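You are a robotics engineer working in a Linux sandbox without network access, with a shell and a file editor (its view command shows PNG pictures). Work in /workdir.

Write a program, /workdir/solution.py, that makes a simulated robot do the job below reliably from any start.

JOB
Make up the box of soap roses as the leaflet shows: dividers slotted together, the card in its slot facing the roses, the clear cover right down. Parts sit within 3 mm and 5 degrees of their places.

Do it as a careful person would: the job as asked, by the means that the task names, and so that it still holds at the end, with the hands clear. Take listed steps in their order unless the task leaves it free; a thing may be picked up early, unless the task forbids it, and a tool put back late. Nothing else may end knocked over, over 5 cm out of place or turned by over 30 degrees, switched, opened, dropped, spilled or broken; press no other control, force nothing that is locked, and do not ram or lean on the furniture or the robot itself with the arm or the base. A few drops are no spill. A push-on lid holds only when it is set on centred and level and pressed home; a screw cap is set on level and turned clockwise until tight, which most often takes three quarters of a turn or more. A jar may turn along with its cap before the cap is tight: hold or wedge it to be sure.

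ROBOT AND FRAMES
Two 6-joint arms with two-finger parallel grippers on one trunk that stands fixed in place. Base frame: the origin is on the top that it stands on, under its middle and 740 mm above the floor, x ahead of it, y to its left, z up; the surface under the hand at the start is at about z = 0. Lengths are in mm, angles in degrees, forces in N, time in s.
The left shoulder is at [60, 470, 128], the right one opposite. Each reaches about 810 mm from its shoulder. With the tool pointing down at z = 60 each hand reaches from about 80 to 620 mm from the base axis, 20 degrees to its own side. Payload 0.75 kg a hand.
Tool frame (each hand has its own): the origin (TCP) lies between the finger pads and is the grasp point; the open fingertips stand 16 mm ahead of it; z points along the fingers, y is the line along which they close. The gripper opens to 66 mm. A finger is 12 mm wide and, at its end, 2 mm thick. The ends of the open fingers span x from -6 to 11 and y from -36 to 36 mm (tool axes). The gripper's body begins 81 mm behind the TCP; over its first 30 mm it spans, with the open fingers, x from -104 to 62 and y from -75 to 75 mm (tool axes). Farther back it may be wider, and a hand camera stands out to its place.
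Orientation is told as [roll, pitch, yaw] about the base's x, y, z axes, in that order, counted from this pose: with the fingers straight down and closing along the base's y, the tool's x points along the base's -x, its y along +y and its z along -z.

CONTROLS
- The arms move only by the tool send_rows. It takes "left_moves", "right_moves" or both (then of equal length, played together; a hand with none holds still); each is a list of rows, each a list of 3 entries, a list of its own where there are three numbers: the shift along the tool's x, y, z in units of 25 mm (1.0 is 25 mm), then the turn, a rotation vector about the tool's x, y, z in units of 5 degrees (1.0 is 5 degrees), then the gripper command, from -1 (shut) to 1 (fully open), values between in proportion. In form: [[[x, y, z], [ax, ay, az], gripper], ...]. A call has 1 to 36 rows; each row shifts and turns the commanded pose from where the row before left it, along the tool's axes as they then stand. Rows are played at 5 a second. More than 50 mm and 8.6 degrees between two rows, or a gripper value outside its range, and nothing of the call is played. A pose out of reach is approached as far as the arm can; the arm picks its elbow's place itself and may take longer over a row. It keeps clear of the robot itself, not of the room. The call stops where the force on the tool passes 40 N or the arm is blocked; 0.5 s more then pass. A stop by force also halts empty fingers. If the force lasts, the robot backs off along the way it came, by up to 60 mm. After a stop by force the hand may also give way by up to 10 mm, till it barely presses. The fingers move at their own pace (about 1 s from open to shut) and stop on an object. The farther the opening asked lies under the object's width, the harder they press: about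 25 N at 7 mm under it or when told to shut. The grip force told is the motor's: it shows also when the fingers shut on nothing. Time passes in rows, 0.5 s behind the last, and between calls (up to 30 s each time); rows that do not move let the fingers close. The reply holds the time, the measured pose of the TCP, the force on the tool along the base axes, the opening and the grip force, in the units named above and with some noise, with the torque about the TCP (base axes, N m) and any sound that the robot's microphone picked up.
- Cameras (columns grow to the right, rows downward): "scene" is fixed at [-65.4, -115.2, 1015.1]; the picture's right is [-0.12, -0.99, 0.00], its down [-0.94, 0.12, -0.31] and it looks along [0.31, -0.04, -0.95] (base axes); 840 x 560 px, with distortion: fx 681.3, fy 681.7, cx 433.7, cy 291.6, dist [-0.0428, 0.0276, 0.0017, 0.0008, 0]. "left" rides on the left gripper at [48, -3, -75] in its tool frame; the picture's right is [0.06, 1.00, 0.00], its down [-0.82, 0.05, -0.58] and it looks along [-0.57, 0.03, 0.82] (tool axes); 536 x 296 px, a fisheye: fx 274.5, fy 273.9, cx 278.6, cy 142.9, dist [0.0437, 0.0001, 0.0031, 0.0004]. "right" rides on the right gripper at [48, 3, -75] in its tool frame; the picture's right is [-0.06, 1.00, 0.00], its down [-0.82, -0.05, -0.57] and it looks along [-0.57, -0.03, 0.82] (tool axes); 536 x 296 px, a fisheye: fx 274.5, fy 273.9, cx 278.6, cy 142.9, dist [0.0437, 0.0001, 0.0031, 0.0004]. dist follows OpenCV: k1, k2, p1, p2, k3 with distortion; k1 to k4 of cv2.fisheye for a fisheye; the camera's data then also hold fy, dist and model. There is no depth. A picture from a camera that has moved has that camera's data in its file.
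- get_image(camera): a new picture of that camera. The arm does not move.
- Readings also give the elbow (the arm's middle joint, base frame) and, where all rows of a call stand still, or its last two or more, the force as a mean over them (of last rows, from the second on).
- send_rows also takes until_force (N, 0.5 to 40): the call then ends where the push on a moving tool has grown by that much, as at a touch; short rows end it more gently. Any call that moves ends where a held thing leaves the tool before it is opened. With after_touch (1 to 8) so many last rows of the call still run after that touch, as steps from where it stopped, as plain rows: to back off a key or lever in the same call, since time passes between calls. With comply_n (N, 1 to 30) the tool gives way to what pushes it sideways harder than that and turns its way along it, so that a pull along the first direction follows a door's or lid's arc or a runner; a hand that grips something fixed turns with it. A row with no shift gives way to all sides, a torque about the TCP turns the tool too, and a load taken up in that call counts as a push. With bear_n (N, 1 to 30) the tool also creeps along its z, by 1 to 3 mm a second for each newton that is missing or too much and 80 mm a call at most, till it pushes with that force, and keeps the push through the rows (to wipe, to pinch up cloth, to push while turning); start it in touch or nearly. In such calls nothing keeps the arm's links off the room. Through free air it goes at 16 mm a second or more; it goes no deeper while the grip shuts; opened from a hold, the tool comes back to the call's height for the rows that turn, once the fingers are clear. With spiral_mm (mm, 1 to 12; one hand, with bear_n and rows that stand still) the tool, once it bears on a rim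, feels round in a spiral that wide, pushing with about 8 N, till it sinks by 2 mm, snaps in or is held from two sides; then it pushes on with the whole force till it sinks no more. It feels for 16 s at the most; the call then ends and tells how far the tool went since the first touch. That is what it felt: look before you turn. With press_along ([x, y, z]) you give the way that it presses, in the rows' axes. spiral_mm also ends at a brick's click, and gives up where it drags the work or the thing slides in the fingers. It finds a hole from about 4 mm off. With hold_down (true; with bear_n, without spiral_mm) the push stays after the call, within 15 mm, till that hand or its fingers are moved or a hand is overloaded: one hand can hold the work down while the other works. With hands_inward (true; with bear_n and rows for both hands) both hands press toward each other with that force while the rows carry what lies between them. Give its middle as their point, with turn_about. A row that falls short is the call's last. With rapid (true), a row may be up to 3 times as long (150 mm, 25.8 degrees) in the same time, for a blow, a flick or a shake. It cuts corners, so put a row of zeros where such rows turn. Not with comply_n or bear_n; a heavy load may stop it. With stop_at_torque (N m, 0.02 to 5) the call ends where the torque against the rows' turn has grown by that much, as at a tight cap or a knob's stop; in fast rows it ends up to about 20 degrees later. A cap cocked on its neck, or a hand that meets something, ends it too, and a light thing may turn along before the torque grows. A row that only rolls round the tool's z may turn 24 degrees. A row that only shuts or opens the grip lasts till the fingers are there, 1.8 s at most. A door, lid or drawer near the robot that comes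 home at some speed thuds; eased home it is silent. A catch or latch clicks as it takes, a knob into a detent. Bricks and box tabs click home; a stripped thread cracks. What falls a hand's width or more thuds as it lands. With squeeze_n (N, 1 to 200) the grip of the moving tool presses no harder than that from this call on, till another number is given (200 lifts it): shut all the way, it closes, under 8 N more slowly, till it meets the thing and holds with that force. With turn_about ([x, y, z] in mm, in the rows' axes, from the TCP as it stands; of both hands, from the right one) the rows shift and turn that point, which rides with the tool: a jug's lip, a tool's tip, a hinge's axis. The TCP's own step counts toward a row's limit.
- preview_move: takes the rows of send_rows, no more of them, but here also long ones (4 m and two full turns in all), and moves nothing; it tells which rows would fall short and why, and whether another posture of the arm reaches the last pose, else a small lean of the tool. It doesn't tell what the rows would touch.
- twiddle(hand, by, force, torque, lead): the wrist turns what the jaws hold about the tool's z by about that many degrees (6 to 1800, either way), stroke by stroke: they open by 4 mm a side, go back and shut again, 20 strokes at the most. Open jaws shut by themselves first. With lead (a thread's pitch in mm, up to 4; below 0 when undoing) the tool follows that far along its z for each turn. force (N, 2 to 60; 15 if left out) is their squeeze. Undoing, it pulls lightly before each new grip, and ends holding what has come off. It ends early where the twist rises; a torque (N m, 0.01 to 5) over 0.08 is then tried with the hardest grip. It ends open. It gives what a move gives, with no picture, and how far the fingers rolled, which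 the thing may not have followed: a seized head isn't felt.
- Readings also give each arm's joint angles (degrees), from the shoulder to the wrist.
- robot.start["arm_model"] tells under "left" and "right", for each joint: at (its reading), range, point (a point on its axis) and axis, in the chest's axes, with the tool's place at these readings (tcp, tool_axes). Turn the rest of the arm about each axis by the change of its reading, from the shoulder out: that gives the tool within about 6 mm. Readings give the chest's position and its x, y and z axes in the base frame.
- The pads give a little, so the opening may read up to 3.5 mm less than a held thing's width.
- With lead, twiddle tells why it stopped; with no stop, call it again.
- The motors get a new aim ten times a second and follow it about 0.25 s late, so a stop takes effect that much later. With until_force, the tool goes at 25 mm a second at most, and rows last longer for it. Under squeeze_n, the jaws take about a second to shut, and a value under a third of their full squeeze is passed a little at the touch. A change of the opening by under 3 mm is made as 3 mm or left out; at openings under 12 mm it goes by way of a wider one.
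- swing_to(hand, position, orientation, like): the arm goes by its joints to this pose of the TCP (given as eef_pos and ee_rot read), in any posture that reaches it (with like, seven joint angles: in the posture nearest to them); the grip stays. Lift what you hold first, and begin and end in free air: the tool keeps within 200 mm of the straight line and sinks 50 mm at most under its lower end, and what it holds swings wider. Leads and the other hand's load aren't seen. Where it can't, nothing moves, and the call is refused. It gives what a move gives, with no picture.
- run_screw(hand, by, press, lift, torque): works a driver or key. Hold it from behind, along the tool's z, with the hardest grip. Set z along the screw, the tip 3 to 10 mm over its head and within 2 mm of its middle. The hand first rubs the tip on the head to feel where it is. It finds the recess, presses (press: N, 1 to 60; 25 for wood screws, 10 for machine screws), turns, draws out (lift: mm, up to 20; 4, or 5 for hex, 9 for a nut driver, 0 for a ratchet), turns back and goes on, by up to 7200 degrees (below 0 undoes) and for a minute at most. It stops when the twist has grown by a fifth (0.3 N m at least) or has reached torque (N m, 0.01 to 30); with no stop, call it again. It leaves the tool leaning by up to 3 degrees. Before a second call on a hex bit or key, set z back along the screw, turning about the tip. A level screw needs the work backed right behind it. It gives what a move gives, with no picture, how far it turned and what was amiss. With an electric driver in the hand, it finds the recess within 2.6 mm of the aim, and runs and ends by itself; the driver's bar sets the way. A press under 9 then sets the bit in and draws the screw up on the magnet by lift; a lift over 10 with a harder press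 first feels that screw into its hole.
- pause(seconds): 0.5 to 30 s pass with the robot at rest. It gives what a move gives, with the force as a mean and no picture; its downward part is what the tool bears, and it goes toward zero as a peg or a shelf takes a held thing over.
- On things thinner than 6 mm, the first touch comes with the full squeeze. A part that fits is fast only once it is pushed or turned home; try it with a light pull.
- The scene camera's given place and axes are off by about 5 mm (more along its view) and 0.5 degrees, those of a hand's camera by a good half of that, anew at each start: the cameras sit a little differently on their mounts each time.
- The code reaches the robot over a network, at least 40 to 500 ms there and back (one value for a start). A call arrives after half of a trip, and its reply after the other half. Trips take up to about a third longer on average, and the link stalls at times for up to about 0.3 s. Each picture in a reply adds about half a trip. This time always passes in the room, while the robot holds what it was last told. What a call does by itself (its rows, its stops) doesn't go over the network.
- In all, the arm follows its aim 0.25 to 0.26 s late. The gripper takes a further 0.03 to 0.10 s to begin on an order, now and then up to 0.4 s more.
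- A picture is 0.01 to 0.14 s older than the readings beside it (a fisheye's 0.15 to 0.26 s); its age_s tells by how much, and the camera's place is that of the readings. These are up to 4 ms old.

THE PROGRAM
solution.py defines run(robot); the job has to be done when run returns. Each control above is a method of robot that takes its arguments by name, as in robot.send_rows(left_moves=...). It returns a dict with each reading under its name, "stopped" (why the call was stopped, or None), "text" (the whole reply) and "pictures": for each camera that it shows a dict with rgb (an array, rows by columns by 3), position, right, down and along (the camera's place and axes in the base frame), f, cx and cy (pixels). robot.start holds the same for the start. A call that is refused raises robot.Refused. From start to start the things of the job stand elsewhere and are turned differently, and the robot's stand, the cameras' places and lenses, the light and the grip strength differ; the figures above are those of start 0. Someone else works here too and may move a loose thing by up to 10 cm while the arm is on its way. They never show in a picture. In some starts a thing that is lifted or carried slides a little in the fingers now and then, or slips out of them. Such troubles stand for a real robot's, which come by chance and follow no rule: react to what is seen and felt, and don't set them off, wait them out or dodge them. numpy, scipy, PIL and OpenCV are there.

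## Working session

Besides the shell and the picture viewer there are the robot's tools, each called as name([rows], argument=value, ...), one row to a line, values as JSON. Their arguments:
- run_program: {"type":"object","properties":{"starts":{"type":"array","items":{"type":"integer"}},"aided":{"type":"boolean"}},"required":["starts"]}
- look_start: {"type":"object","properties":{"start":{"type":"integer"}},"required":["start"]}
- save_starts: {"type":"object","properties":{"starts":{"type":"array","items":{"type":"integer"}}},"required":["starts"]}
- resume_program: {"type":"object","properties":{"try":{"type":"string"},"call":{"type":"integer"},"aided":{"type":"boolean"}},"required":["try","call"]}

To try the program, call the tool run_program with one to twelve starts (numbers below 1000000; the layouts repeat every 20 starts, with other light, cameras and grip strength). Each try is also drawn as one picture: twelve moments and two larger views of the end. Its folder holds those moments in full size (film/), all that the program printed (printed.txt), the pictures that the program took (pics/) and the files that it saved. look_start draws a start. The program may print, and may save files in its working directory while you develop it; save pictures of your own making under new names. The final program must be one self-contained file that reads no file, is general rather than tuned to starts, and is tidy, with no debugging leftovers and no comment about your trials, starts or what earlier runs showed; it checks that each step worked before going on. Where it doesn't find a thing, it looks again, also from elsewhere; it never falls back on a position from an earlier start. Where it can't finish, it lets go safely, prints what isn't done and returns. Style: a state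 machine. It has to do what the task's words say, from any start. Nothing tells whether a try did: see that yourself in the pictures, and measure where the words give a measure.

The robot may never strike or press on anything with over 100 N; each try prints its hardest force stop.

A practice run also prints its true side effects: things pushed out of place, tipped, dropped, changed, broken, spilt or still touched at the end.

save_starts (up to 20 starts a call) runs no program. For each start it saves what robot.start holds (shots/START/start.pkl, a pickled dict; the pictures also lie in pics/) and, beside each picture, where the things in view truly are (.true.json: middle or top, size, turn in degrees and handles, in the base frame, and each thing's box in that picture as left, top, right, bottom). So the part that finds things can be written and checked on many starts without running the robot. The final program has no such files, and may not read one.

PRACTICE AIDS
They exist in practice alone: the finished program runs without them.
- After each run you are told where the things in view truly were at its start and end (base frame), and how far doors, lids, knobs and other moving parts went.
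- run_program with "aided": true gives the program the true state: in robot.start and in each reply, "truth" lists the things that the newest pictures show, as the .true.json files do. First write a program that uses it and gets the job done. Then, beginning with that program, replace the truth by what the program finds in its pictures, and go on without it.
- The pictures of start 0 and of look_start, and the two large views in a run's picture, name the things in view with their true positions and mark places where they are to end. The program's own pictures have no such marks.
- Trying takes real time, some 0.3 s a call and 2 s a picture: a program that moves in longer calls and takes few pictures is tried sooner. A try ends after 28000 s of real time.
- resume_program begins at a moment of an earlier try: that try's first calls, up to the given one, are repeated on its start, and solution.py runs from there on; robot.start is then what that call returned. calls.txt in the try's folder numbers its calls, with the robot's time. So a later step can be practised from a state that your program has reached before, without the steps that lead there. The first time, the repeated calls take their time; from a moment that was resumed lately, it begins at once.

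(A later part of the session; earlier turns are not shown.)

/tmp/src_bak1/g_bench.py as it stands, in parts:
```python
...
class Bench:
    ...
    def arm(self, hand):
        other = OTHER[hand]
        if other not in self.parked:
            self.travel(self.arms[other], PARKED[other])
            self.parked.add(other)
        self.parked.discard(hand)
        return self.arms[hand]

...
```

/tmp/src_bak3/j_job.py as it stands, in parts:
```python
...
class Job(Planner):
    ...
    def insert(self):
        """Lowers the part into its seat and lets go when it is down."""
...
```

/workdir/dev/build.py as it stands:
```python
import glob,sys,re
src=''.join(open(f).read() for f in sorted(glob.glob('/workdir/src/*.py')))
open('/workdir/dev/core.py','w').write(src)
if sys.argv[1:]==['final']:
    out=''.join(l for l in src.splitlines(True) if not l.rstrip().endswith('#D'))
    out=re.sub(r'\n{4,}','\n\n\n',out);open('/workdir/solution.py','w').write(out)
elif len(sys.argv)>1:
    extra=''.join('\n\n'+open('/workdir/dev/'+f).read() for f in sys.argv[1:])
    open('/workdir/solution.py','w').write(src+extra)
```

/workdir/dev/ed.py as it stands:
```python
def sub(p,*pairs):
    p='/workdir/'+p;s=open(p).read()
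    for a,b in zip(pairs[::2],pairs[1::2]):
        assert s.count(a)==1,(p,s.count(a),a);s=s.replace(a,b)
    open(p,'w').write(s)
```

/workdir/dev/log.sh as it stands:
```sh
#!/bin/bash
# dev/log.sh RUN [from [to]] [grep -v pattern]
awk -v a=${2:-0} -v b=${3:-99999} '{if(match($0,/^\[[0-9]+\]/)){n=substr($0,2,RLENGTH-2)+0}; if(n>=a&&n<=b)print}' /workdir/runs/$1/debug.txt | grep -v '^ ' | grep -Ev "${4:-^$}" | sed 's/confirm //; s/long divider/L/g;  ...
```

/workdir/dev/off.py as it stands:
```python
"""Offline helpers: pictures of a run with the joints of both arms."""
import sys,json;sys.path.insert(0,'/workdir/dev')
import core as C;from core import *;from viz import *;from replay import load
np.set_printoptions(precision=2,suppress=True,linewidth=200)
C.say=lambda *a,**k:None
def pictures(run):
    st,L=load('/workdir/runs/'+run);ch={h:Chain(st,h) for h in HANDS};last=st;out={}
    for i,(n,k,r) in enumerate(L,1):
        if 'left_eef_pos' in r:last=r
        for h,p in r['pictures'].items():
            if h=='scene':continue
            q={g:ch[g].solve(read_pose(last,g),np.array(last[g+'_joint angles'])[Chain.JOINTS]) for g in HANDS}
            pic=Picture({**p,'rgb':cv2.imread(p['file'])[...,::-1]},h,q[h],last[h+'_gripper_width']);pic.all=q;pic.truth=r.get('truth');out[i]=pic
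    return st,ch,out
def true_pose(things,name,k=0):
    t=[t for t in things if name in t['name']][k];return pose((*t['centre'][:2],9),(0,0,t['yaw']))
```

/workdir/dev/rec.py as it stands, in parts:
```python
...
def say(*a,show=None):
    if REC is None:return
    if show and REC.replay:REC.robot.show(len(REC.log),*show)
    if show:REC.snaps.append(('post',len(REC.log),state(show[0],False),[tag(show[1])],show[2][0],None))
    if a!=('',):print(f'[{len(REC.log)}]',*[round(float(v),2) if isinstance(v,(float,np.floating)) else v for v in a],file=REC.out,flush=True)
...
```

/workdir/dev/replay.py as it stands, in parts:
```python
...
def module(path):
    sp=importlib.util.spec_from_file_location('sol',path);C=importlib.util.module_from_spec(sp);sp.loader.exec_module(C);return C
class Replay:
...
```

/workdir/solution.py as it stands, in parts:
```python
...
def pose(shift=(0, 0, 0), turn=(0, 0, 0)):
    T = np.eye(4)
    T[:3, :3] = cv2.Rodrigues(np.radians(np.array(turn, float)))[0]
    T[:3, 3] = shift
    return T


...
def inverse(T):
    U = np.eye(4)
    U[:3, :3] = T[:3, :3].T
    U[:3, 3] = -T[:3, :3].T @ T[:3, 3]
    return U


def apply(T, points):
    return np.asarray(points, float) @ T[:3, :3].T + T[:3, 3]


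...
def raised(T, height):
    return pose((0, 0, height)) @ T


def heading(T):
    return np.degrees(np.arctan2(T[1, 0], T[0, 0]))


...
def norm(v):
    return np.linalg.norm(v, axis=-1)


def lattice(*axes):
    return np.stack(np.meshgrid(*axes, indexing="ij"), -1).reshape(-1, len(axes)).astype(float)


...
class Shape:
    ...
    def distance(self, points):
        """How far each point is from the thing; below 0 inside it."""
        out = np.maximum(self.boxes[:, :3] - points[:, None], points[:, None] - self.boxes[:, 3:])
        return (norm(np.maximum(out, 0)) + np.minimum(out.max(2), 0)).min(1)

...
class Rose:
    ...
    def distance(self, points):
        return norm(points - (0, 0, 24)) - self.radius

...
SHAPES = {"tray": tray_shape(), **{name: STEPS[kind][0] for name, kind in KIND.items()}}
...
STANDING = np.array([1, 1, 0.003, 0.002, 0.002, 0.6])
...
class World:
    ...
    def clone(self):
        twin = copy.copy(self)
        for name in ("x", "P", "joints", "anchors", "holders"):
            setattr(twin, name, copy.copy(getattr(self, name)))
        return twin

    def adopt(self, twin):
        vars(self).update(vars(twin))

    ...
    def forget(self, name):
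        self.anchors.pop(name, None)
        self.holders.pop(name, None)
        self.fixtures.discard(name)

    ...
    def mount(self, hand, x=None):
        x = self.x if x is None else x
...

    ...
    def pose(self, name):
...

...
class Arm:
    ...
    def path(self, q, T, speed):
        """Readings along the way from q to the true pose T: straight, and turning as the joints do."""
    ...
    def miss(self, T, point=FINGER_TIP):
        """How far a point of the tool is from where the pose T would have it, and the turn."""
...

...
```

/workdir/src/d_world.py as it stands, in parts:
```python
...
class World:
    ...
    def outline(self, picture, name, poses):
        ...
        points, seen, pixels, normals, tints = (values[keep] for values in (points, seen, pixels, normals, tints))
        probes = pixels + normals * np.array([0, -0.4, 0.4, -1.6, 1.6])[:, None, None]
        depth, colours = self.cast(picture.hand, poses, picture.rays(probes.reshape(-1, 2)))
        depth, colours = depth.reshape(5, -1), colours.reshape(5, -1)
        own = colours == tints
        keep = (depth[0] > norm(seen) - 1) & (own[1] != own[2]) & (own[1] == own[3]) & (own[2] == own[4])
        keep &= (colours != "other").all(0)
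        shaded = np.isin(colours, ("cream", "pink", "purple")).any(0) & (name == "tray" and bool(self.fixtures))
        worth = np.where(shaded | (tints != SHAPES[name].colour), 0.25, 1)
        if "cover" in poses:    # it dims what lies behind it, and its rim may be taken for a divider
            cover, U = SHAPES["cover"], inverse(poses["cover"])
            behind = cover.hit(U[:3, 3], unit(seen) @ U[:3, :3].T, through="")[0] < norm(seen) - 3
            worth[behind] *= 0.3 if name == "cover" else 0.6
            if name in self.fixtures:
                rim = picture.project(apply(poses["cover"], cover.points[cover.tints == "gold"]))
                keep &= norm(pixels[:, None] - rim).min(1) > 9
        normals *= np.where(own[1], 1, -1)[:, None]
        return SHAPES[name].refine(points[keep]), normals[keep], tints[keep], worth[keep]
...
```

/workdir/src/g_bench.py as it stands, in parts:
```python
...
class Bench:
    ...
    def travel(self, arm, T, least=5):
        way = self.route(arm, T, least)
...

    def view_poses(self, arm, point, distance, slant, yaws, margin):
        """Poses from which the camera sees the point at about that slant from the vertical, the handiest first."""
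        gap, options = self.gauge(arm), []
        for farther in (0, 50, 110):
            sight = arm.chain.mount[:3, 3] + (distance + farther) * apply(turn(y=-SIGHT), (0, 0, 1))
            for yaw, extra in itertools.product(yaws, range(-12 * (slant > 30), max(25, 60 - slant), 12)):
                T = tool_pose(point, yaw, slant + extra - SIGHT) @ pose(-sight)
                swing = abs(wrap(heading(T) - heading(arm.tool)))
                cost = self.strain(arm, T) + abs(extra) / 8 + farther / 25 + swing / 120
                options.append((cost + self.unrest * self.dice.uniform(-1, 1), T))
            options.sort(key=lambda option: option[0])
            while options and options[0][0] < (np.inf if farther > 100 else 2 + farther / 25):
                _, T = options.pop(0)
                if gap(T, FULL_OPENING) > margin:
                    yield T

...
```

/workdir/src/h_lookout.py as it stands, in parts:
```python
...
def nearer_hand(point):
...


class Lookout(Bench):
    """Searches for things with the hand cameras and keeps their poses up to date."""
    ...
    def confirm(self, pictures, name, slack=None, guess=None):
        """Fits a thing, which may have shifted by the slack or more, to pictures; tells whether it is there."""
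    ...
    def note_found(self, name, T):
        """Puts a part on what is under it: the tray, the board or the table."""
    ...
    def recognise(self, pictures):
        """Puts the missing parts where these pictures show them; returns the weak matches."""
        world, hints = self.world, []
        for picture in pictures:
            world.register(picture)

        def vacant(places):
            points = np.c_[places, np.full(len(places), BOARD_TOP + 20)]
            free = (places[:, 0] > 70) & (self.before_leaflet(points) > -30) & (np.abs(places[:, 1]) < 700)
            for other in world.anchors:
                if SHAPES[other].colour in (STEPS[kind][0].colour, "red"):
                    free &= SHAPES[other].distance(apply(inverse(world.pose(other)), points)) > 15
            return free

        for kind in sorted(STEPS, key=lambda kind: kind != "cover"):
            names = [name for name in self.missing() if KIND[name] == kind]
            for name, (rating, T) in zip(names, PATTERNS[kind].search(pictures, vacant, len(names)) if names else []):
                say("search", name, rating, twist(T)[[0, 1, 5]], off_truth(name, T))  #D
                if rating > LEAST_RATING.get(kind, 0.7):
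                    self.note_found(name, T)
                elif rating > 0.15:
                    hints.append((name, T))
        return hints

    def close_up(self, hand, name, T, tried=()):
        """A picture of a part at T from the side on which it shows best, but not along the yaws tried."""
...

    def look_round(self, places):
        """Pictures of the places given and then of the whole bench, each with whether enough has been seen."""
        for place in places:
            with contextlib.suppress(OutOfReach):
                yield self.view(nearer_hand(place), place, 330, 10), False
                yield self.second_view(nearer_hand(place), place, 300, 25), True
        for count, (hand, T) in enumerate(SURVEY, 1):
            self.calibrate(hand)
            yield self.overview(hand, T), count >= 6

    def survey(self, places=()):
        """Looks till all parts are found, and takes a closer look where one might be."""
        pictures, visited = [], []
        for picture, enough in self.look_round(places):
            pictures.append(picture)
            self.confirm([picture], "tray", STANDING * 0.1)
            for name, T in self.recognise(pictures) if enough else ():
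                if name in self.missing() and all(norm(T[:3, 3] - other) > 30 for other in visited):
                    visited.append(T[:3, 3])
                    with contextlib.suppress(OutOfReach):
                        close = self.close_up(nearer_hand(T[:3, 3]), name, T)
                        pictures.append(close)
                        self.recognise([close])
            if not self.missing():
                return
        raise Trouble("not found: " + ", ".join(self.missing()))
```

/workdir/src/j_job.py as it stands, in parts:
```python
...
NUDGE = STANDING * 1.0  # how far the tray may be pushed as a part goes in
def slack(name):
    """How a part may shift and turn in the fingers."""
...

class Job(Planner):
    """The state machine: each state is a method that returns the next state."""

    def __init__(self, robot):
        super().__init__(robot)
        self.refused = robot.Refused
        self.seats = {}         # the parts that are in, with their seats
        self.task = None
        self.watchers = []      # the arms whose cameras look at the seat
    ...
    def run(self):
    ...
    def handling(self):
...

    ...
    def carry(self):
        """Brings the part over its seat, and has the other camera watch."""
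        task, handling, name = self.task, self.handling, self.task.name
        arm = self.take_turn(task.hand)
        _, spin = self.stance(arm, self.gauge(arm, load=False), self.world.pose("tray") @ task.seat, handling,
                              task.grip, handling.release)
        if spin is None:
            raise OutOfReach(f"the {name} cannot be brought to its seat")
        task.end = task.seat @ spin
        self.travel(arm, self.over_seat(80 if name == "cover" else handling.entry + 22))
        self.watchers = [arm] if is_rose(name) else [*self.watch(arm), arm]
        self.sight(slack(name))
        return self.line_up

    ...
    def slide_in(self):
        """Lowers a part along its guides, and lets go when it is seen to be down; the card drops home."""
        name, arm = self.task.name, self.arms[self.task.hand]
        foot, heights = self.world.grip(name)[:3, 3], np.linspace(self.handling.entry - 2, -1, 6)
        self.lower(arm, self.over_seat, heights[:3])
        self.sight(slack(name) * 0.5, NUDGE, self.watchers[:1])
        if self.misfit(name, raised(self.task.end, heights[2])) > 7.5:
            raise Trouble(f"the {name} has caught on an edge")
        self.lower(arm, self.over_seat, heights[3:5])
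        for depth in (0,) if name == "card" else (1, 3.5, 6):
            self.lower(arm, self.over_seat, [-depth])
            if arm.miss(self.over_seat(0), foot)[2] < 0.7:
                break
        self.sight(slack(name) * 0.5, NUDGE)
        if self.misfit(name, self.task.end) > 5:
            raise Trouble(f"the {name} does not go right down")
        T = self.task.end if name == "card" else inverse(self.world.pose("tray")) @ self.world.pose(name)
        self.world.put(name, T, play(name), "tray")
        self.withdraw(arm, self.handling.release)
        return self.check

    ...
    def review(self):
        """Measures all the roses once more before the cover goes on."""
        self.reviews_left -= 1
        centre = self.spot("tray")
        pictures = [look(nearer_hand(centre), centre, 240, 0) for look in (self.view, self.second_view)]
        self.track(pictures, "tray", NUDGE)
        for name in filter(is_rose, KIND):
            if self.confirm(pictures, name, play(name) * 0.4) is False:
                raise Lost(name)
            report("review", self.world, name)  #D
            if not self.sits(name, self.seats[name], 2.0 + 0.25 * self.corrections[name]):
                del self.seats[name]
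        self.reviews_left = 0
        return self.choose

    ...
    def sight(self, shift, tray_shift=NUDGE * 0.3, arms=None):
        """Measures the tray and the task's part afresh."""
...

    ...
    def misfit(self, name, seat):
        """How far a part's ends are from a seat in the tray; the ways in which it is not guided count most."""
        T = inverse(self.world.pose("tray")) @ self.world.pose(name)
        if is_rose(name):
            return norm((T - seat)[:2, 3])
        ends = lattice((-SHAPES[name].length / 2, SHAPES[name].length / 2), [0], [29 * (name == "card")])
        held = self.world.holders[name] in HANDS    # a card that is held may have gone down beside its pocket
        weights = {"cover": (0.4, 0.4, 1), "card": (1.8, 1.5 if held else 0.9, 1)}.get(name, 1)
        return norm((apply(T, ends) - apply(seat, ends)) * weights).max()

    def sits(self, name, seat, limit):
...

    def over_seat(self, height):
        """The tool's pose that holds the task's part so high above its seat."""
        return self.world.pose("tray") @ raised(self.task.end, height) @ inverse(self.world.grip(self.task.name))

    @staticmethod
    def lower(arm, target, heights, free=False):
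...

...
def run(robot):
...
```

```bash
cd /workdir && python - <<'EOF'
import sys;sys.path.insert(0,'dev')
from ed import sub
sub('src/j_job.py',
'''        self.lower(arm, self.over_seat, heights[:3])
        self.sight(slack(name) * 0.5, NUDGE, self.watchers[:1])
        if self.misfit(name, raised(self.task.end, heights[2])) > 7.5:
''','''        self.lower(arm, self.over_seat, heights[:3])
        grip = self.world.grip(name)
        self.sight(slack(name) * 0.5, NUDGE, self.watchers[:1])
        slip = apply(inverse(grip) @ self.world.grip(name), ends(name)) - ends(name)
        say("slip", slip[:, 2])  #D
        wedging = "divider" in name and slip[:, 2].max() > 2.6
        if wedging or self.misfit(name, raised(self.task.end, heights[2])) > 7.5:
''',
'''            if arm.miss(self.over_seat(0), foot)[2] < 0.7:
''','''            if not 0.7 < arm.miss(self.over_seat(0), foot)[2] < 5:
''',
'''        ends = lattice((-SHAPES[name].length / 2, SHAPES[name].length / 2), [0], [29 * (name == "card")])
''','',
'''        return norm((apply(T, ends) - apply(seat, ends)) * weights).max()
''','''        return norm((apply(T, ends(name)) - apply(seat, ends(name))) * weights).max()
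''',
'''class Job(Planner):''','''def ends(name):
    """The points by which a plate's or the cover's place is judged."""
    return lattice((-SHAPES[name].length / 2, SHAPES[name].length / 2), [0], [29 * (name == "card")])


class Job(Planner):''',
'''        self.travel(arm, self.over_seat(80 if name == "cover" else handling.entry + 22))
''','''        if name == "cover":     # it has to pass behind the card's top edge
            self.travel(arm, self.over_seat(80, back=3))
        else:
            self.travel(arm, self.over_seat(handling.entry + 22))
''',
'''    def over_seat(self, height):
        """The tool's pose that holds the task's part so high above its seat."""
        return self.world.pose("tray") @ raised(self.task.end, height) @ inverse(self.world.grip(self.task.name))
''','''    def over_seat(self, height, back=0):
        """The tool's pose that holds the task's part so high above its seat."""
        T = self.world.pose("tray") @ pose((0, back, height)) @ self.task.end
        return T @ inverse(self.world.grip(self.task.name))
''',
'2.0 + 0.25 * self.corrections[name]','1.8 + 0.3 * self.corrections[name]')
sub('src/g_bench.py',
'''    def view_poses(self''','''    def veiled(self, point, eye):
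        """Whether the cover, where it waits on the table, stands in the line of sight to a point beside it."""
        if "cover" not in self.world.anchors or self.world.holders["cover"]:
            return False
        gaps = SHAPES["cover"].distance(apply(inverse(self.world.pose("cover")), np.linspace(point, eye, 20)))
        return gaps[0] > 0 > gaps.min()

    def view_poses(self''',
'''                options.append((cost + self.unrest''','''                cost += 1.5 * self.veiled(point, apply(T, arm.chain.mount[:3, 3]))
                options.append((cost + self.unrest''')
sub('src/h_lookout.py',
'''                    hints.append((name, T))
''','''                    hints.append((name, rating, T))
''',
'''            for name, T in self.recognise(pictures) if enough else ():
''','''            for name, _, T in self.recognise(pictures) if enough else ():
''',
'''                        close = self.close_up(nearer_hand(T[:3, 3]), name, T)
                        pictures.append(close)
                        self.recognise([close])
''','''                        pictures.append(self.follow_up(name, T))
''',
'''    def look_round(self''','''    def follow_up(self, name, T):
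        """Takes a closer look at a weak match; one that stays weak counts if the part's outline fits it."""
        picture = self.close_up(nearer_hand(T[:3, 3]), name, T)
        for other, rating, U in self.recognise([picture]):
            if other == name and rating > 0.5:
                self.note_found(name, U)
                if not self.confirm([picture], name, STANDING * 2):
                    self.world.forget(name)
        return picture

    def look_round(self''')
EOF
python dev/build.py rec.py; python dev/lint.py; cat > dev/t51.py <<'EOF'
"""replays the old program's survey and tries the outline test on each weak close-up match"""
import sys;sys.path.insert(0,'/workdir/dev')
from replay import *
d='/workdir/runs/'+sys.argv[1];C=module(d+'/solution.py');old=C.Lookout.recognise
def recognise(s,pictures):
    hints=old(s,pictures)
    if len(pictures)==1:
        for name,T in hints:
            keep=s.world.clone();s.note_found(name,T);r=s.confirm(pictures,name,C.STANDING*2);print('TRY',name,T[:2,3].round(),r,s.world.pose(name)[:2,3].round(1),C.heading(s.world.pose(name)));s.world.adopt(keep)
    return hints
C.Lookout.recognise=recognise
R=Replay(d,C,{int(sys.argv[2]):[]});R.show=lambda *a:None
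try:C.run(R)
except End:pass
EOF
python dev/t51.py 023_start94 131 2>&1 | grep -E 'TRY|search card|confirm card|diverged'
```

```text
undefined set()
no such attr set()
unused {'__getattr__', '__repr__', 'truth', '__add__', 'in_tray', 'os'}
long [2039, 2040, 2057, 2063, 2069, 2070, 2086, 2087]
[33] search card 0.7 [ 455.85 -386.07 -100.51] [-3. -3.]
[36] search card 0.71 [ 458.56 -387.02  -99.58] [-0. -4.]
[36] confirm card True 50/91 20/49 30/42
TRY card [ 459. -387.] True [ 458.8 -387.5] -90.08019268149997
[39] search card 0.66 [ 457.47 -386.3   -97.65] [-2. -3.]
[41] search card 0.66 [ 457.7  -386.35  -97.51] [-1. -3.]
[44] search card 0.66 [ 458.25 -385.87  -92.94] [-1. -3.]
[46] search card 0.66 [ 458.6 -387.8  -92.9] [-0. -5.]
[60] search card 0.7 [ 457.25 -386.6  -100.6 ] [-2. -4.]
[63] search card 0.73 [ 459.55 -386.45  -98.9 ] [ 1. -3.]
[63] confirm card True 54/92 22/50 33/42
TRY card [ 460. -386.] True [ 459.  -387.9] -89.54527536854654
[66] search card 0.54 [247.14  -5.94 135.24] [-212.  377.]
[69] search card 0.43 [331.   105.   -15.86] [-128.  488.]
[69] confirm card False 6/31 5/15 1/16
[69] confirm card False 5/31 3/14 2/17 x4
TRY card [331. 105.] False [331. 105.] -15.860000000000047
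[72] search card 0.5 [250.   106.65 103.  ] [-209.  490.]
[75] search card 0.48 [249.14  66.52 152.11] [-210.  450.]
[75] confirm card False 11/92 2/22 9/70
[75] confirm card False 10/92 2/20 8/72 x4
TRY card [249.  67.] False [249.1  66.5] 152.112
[78] search card 0.6 [ 459.9  -386.3   -93.25] [ 1. -3.]
[80] search card 0.5 [ 238.7   119.74 -172.74] [-220.  503.]
[94] search card 0.7 [ 458.6 -387.3 -100.1] [-0. -4.]
[97] search card 0.74 [ 462.42 -387.18  -94.12] [ 3. -4.]
[97] confirm card True 58/95 26/52 31/43
TRY card [ 462. -387.] True [ 461.1 -387.9] -89.06923227340276
[100] search card 0.66 [ 460.   -387.65  -91.35] [ 1. -5.]
[102] search card 0.52 [ 237.65  118.8  -171.05] [-221.  502.]
[104] search card 0.58 [ 380.7   113.83 -111.58] [-78. 497.]
[104] confirm card False 10/66 5/30 5/36
[104] confirm card False 10/65 5/29 4/36 x4
TRY card [381. 114.] False [380.7 113.8] -111.5833333333334
[107] search card 0.52 [332.28 128.65 162.86] [-127.  512.]
[110] search card 0.53 [323.93 116.07  62.83] [-135.  499.]
[110] confirm card False 5/85 3/16 2/69
[110] confirm card False 6/87 3/19 3/68 x4
TRY card [324. 116.] False [323.9 116.1] 62.833333333333336
[113] search card 0.48 [ 238.33  118.09 -167.02] [-221.  501.]
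[127] search card 0.72 [ 460.   -387.35  -90.35] [ 1. -4.]
[130] search card 0.83 [ 462.   -386.67  -90.32] [ 3. -4.]
```

```bash
cd /workdir && bash dev/log.sh 023_start99 160 215 | cut -c1-170 | head -70
```

```text
[161] tray True 411/427 116/126 295/300
[161] S2 True 126/126 15/15 111/111
[161] sight S2 [31.8 -2.7 24.2] -89.5 r-0.4 p-0.1 true [31. -2. 24.] -89 t0
[161] misfit S2 0.97
[161] == choose
[161] plan 0.0 card [0. 64.] right [0. 0. 43. 0. 0. 0.] True
[161] == pick
[164] card True 84/116 46/60 38/56
[166] card True 43/70 3/3 40/67
[166] before grip card [214.8 143.1 28.9] -0.3 r2.2 p-0.0 true [214. 147. 29.] 0 t3
[169] down 9 [-2.1 0.8 -0.7]
[170] down 0 [-2. 0.9 -0.5]
[172] at grip [0.64 -0.25 0.31 0.06 -0.27 -0.04]
[173] shut 0.0 [0.27 -1.71 0.6 0.07 0.03 -0.14]
[175] card True 30/35 3/3 27/32
[175] lifted card [214.4 144.5 55.4] -0.7 r-0.2 p0.5 true [214. 147. 55.] -1 t1
[175] == carry
[179] tray True 394/414 106/113 287/301
[179] card None 83/171 25/82 58/89
[179] card True 93/177 37/79 56/98 x4
[179] sight card [7.4 66.8 84.4] -0.2 r0.9 p7.7 true [3. 66. 86.] 0 t1
[179] == line_up
[184] tray True 387/401 105/113 282/288
[184] card None 70/170 25/83 45/87
[184] card None 82/163 33/85 49/78 x4
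[184] !! the card is not where it should be
[184] == recover
[185] == get_ready
[185] == search
[185] == carry
[190] tray True 393/404 107/112 286/292
[190] card None 78/167 29/85 49/82
[190] card True 101/167 42/87 59/80 x4
[190] sight card [-6.7 64.3 92. ] 0.0 r-0.0 p-8.7 true [-4. 63. 86.] 0 t9
[190] == line_up
[195] tray True 374/392 110/115 264/276
[195] card True 114/166 45/82 69/84
[195] sight card [3.7 62.8 68. ] -0.2 r-0.0 p0.8 true [3. 62. 68.] 0 t1
[196] down 28.5 [0.3 0.1 2. ]
[197] == slide_in
[198] down 23.5 [0.3 -0.2 -0.6]
[199] down 18.6 [0.3 -0.5 -0.5]
[200] down 13.7 [-0.2 -0.8 -1. ]
[201] tray True 247/255 90/96 157/159
[201] card True 50/85 41/64 9/21
[201] sight card [0.9 64.3 52.7] -0.0 r0.0 p-2.9 true [1. 63. 53.] 0 t1
[202] down 8.8 [0.4 -0.5 -1.4]
[203] down 3.9 [-0. -1.4 -0.1]
[204] down 0 [-0.2 -2. -0.5]
[206] tray True 358/378 108/115 250/263
[206] card True 52/81 23/45 29/35
[206] sight card [0.8 64.2 40.2] 0.1 r-0.1 p0.7 true [2. 64. 40.] 0 t1
[209] == check
[212] tray True 435/449 139/145 296/304
[212] card True 92/116 31/48 60/67
[212] sight card [0.2 64. 39.6] 0.1 r0.4 p-0.0 true [2. 64. 39.] 0 t0
[215] tray True 199/211 41/42 158/170
[215] card True 48/58 18/22 30/37
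[215] misfit card 1.38
[215] == choose
[215] plan 1.11 P3 [0. -35.] right [0. 0. 22. 0. 0. 0.] True
[215] == pick
```

```bash
cd /workdir && python dev/show.py 023_start99 s1.5 c2 179 195 2>&1 | tail -3
```

```text
(no output)
```

View /workdir/dev/a.png

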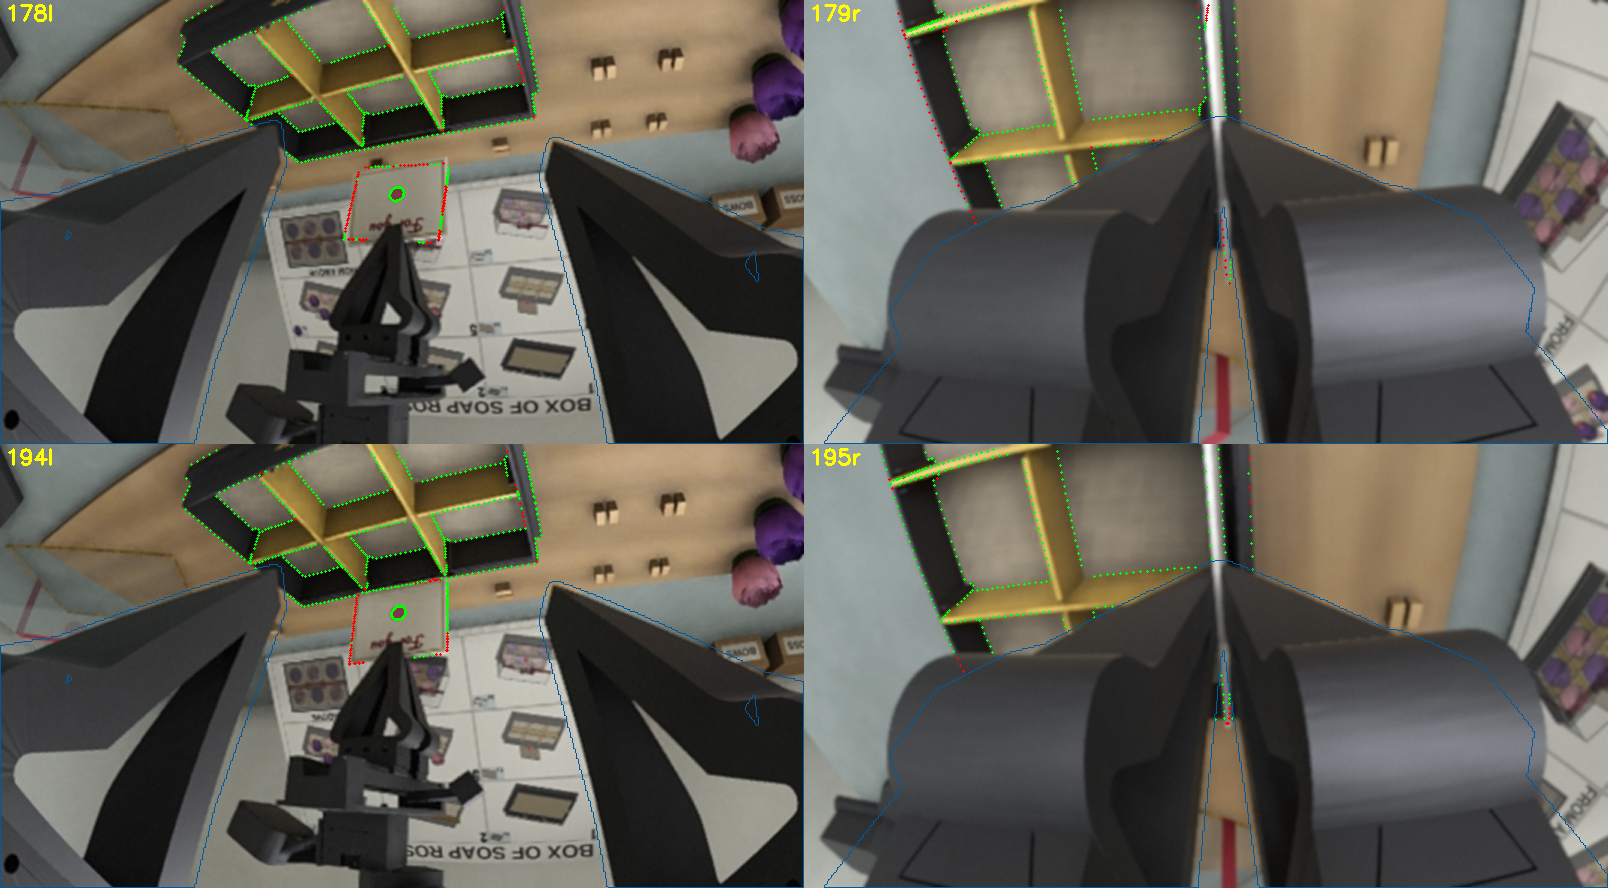

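```bash
cd /workdir && cat dev/t42.py
```

```text
"""NAME=card; passive replay of a part's stage with the present code: python dev/t33.py [opts] RUNGLOB..."""
import sys;sys.path.insert(0,'/workdir/dev')
from show import *
import pickle,glob,os,re
N=os.environ.get('NAME','card');MID={'cover':43.5,'card':29}.get(N,14)
class Fake(Lookout):
    def __init__(s,w):s.world=w
def joints_at(st,L,ch,c):
    last=next(r for n,k,r in L[:c][::-1] if 'left_eef_pos' in r)
    return {g:ch[g].solve(read_pose(last,g),np.array(last[g+'_joint angles'])[Chain.JOINTS]) for g in HANDS}
def prepare(d):
    f='/tmp/cov_'+N.replace(' ','')+os.path.basename(d)+'.pkl'
    st,L=load(d);S=[s for s in pickle.load(open(d+'/snaps.pkl','rb')) if s[0]=='post']
    k=next((i for i,s in enumerate(S) if s[4]==N and s[2]['holders'].get(N) in HANDS),None)
    if k is None:return None
    w=world_of(st,S[k][2])
    if os.path.exists(f):w.P=pickle.load(open(f,'rb'))
    else:
        T=[s for s in S[:k] if s[4]=='tray'];T=T[:14]+T[14:][:-8:3]+T[14:][-8:];v=world_of(st,T[0][2]);v.P*=0
        for h in HANDS:v.loosen(h,ARM_SIGMA*np.r_[[1]*12,[.03]*3,[1]*9]);v.loosen(h+' play',JOINT_NOISE)
        v.loosen('tray',STANDING*10)
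        for s in T:
            P=v.P;v=world_of(st,s[2]);v.P=P
            for h in HANDS:v.loosen(h,np.full(len(ARM_SIGMA),ARM_DRIFT*14)[:6])
            v.loosen('tray',STANDING*.5);v.fit(picture_of(L,s[3][0]),'tray',3)
        w.P=v.P;pickle.dump(w.P,open(f,'wb'))
    steps=[];state=None
    for line in open(d+'/debug.txt'):
        if m:=re.match(r'\[\d+\] == (\w+)',line):state=m[1]
        if (m:=re.match(r'\[(\d+)\] sight '+N+r' \[(.*?)\] (\S+) r(\S+) p(\S+) true \[(.*?)\] (\S+) t(\S+)',line)) and state!='check':
            c=int(m[1]);tags=list({s[3][0][0]:s[3][0] for s in S if s[1]==c}.values())
            steps.append((state,c,tags,np.array(m[6].split(),float),float(m[7]),float(m[8])))
        elif steps and state in('check','finish'):break
    return st,L,w,S[k],steps
def play_run(d,hook=None,most=6):
    r=prepare(d)
    if r is None:return
    st,L,w,s0,steps=r;f=Fake(w);hand=w.holders[N];out=[]
    w.put(N,w.anchors[N],C.slack(N)*.4,hand);f.confirm([picture_of(L,s0[3][0])],N)
    for state,c,tags,true,yaw,tilt in steps[:most]:
        for h,q in joints_at(st,L,w.chains,c).items():w.moved(h,q)
        ps=[picture_of(L,t) for t in tags];log=[]
        C.say=lambda *a,**k:log.append(a[2:]) if a[0]=='confirm' else None
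        a=f.confirm(ps,'tray',C.NUDGE*(1 if state=='slide_in' else .3));b=f.confirm(ps,N,C.slack(N)*{'carry':1,'line_up':.3}.get(state,.5))
        U=inverse(w.pose('tray'))@w.pose(N);e=np.r_[apply(U,(0,0,MID))-true,wrap(heading(U)-yaw,180),np.degrees(np.arccos(min(1,U[2,2])))-tilt,np.degrees(inverse(w.grip(N))[1,2])]
        out.append((state,c,e,a,b,log,w.x[w.slots[N]].copy()))
        if hook:hook(d,state,c,w,ps)
    return out
if __name__=='__main__':
    from multiprocessing import Pool
    for a in sys.argv[1:]:
        if '=' in a:exec(a,vars(C))
    ds=sorted(d for a in sys.argv[1:] if '=' not in a and a!='v' for d in glob.glob('/workdir/runs/'+a))
    E={};R=[]
    for d,out in zip(ds,Pool(2).map(play_run,ds,1)):
        if not out:continue
        if 'v' in sys.argv:print(f'{os.path.basename(d):12}','|'.join(''.join(f'{v:5.1f}' for v in e)+('' if a else 'T')+('' if b else 'C') for s,c,e,a,b,_,_ in out[:4]))
        for s,c,e,a,b,log,g in out:
            E.setdefault(s,[]).append(e)
            R.extend([(l[1].matched+(-3,4,4))/np.maximum(l[1].expected,1),l[1].expected,k] for k,l in zip((0,1),(log[0],log[-1])))
            if not(a and b) or len(log)>2:print('   ',os.path.basename(d),c,log)
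    for s,e in E.items():print(s,len(e),'rms',np.sqrt(np.mean(np.square(e),0)),'max',np.abs(e).max(0))
    for k in (0,1):print(k,'ratio',np.percentile([r[0] for r in R if r[2]==k],[0,5,50],axis=0).T.ravel(),'exp',np.percentile([r[1][0] for r in R if r[2]==k],[0,5,50]))
```

```bash
cd /workdir && export OMP_NUM_THREADS=1 OPENBLAS_NUM_THREADS=1; python dev/build.py; time python dev/t42.py '021_*' '022_*' '023_*' 2>&1 | cut -c1-200 | tail -16; python - <<'EOF'
import sys;sys.path.insert(0,'dev')
from ed import sub
sub('src/d_world.py','''        worth = np.where(shaded | (tints != SHAPES[name].colour), 0.25, 1)
''','''        worth = np.where(shaded | (tints == "gold") & (name == "cover"), 0.25, 1)
''')
EOF
python dev/build.py;  python dev/t42.py '021_*' '022_*' '023_*' 2>&1 | cut -c1-200 | tail -16
```

```text
    023_start99 179 [(True, 393/414 106/113 287/301), (None, 86/171 29/82 57/89), (True, 94/178 36/79 58/99, 'x4')]
    023_start99 190 [(True, 386/405 108/113 278/292), (None, 79/171 27/85 52/86), (True, 100/166 42/88 58/78, 'x4')]
carry 41 rms [1.23 1.71 1.62 0.39 1.14 0.21] max [4.03 9.91 6.6  1.13 6.66 0.46]
line_up 39 rms [0.87 1.74 1.28 0.56 0.55 0.25] max [3.22 9.76 5.04 1.13 1.3  0.55]
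slide_in 71 rms [0.92 1.6  1.36 0.52 0.62 0.26] max [3.39 8.   5.77 1.38 1.95 0.54]
0 ratio [0.75 0.85 0.93 0.76 0.88 0.97 0.74 0.83 0.96] exp [159.25 177.62 362.75]
1 ratio [0.51 0.6  0.94 0.44 0.64 1.06 0.61 0.72 1.03] exp [ 40.  54. 120.]
carry 41 rms [0.99 1.69 1.21 0.41 0.76 0.21] max [3.42 9.91 4.74 1.13 3.34 0.54]
line_up 39 rms [0.9  1.74 1.28 0.56 0.64 0.25] max [3.22 9.76 5.04 1.13 2.04 0.53]
slide_in 71 rms [0.92 1.6  1.37 0.52 0.61 0.25] max [3.39 8.   5.77 1.38 1.55 0.51]
0 ratio [0.75 0.85 0.93 0.76 0.88 0.97 0.74 0.83 0.96] exp [159.25 177.62 362.75]
1 ratio [0.56 0.68 0.94 0.53 0.7  1.04 0.68 0.76 1.03] exp [ 40.  54. 126.]
real	2m30.290s
user	4m53.922s
sys	0m0.599s
```

```bash
cd /workdir && python dev/build.py rec.py && python dev/lint.py
```

```text
undefined set()
no such attr set()
unused {'__repr__', 'os', 'in_tray', '__add__', '__getattr__', 'truth'}
long [2039, 2040, 2057, 2063, 2069, 2070, 2086, 2087]
```

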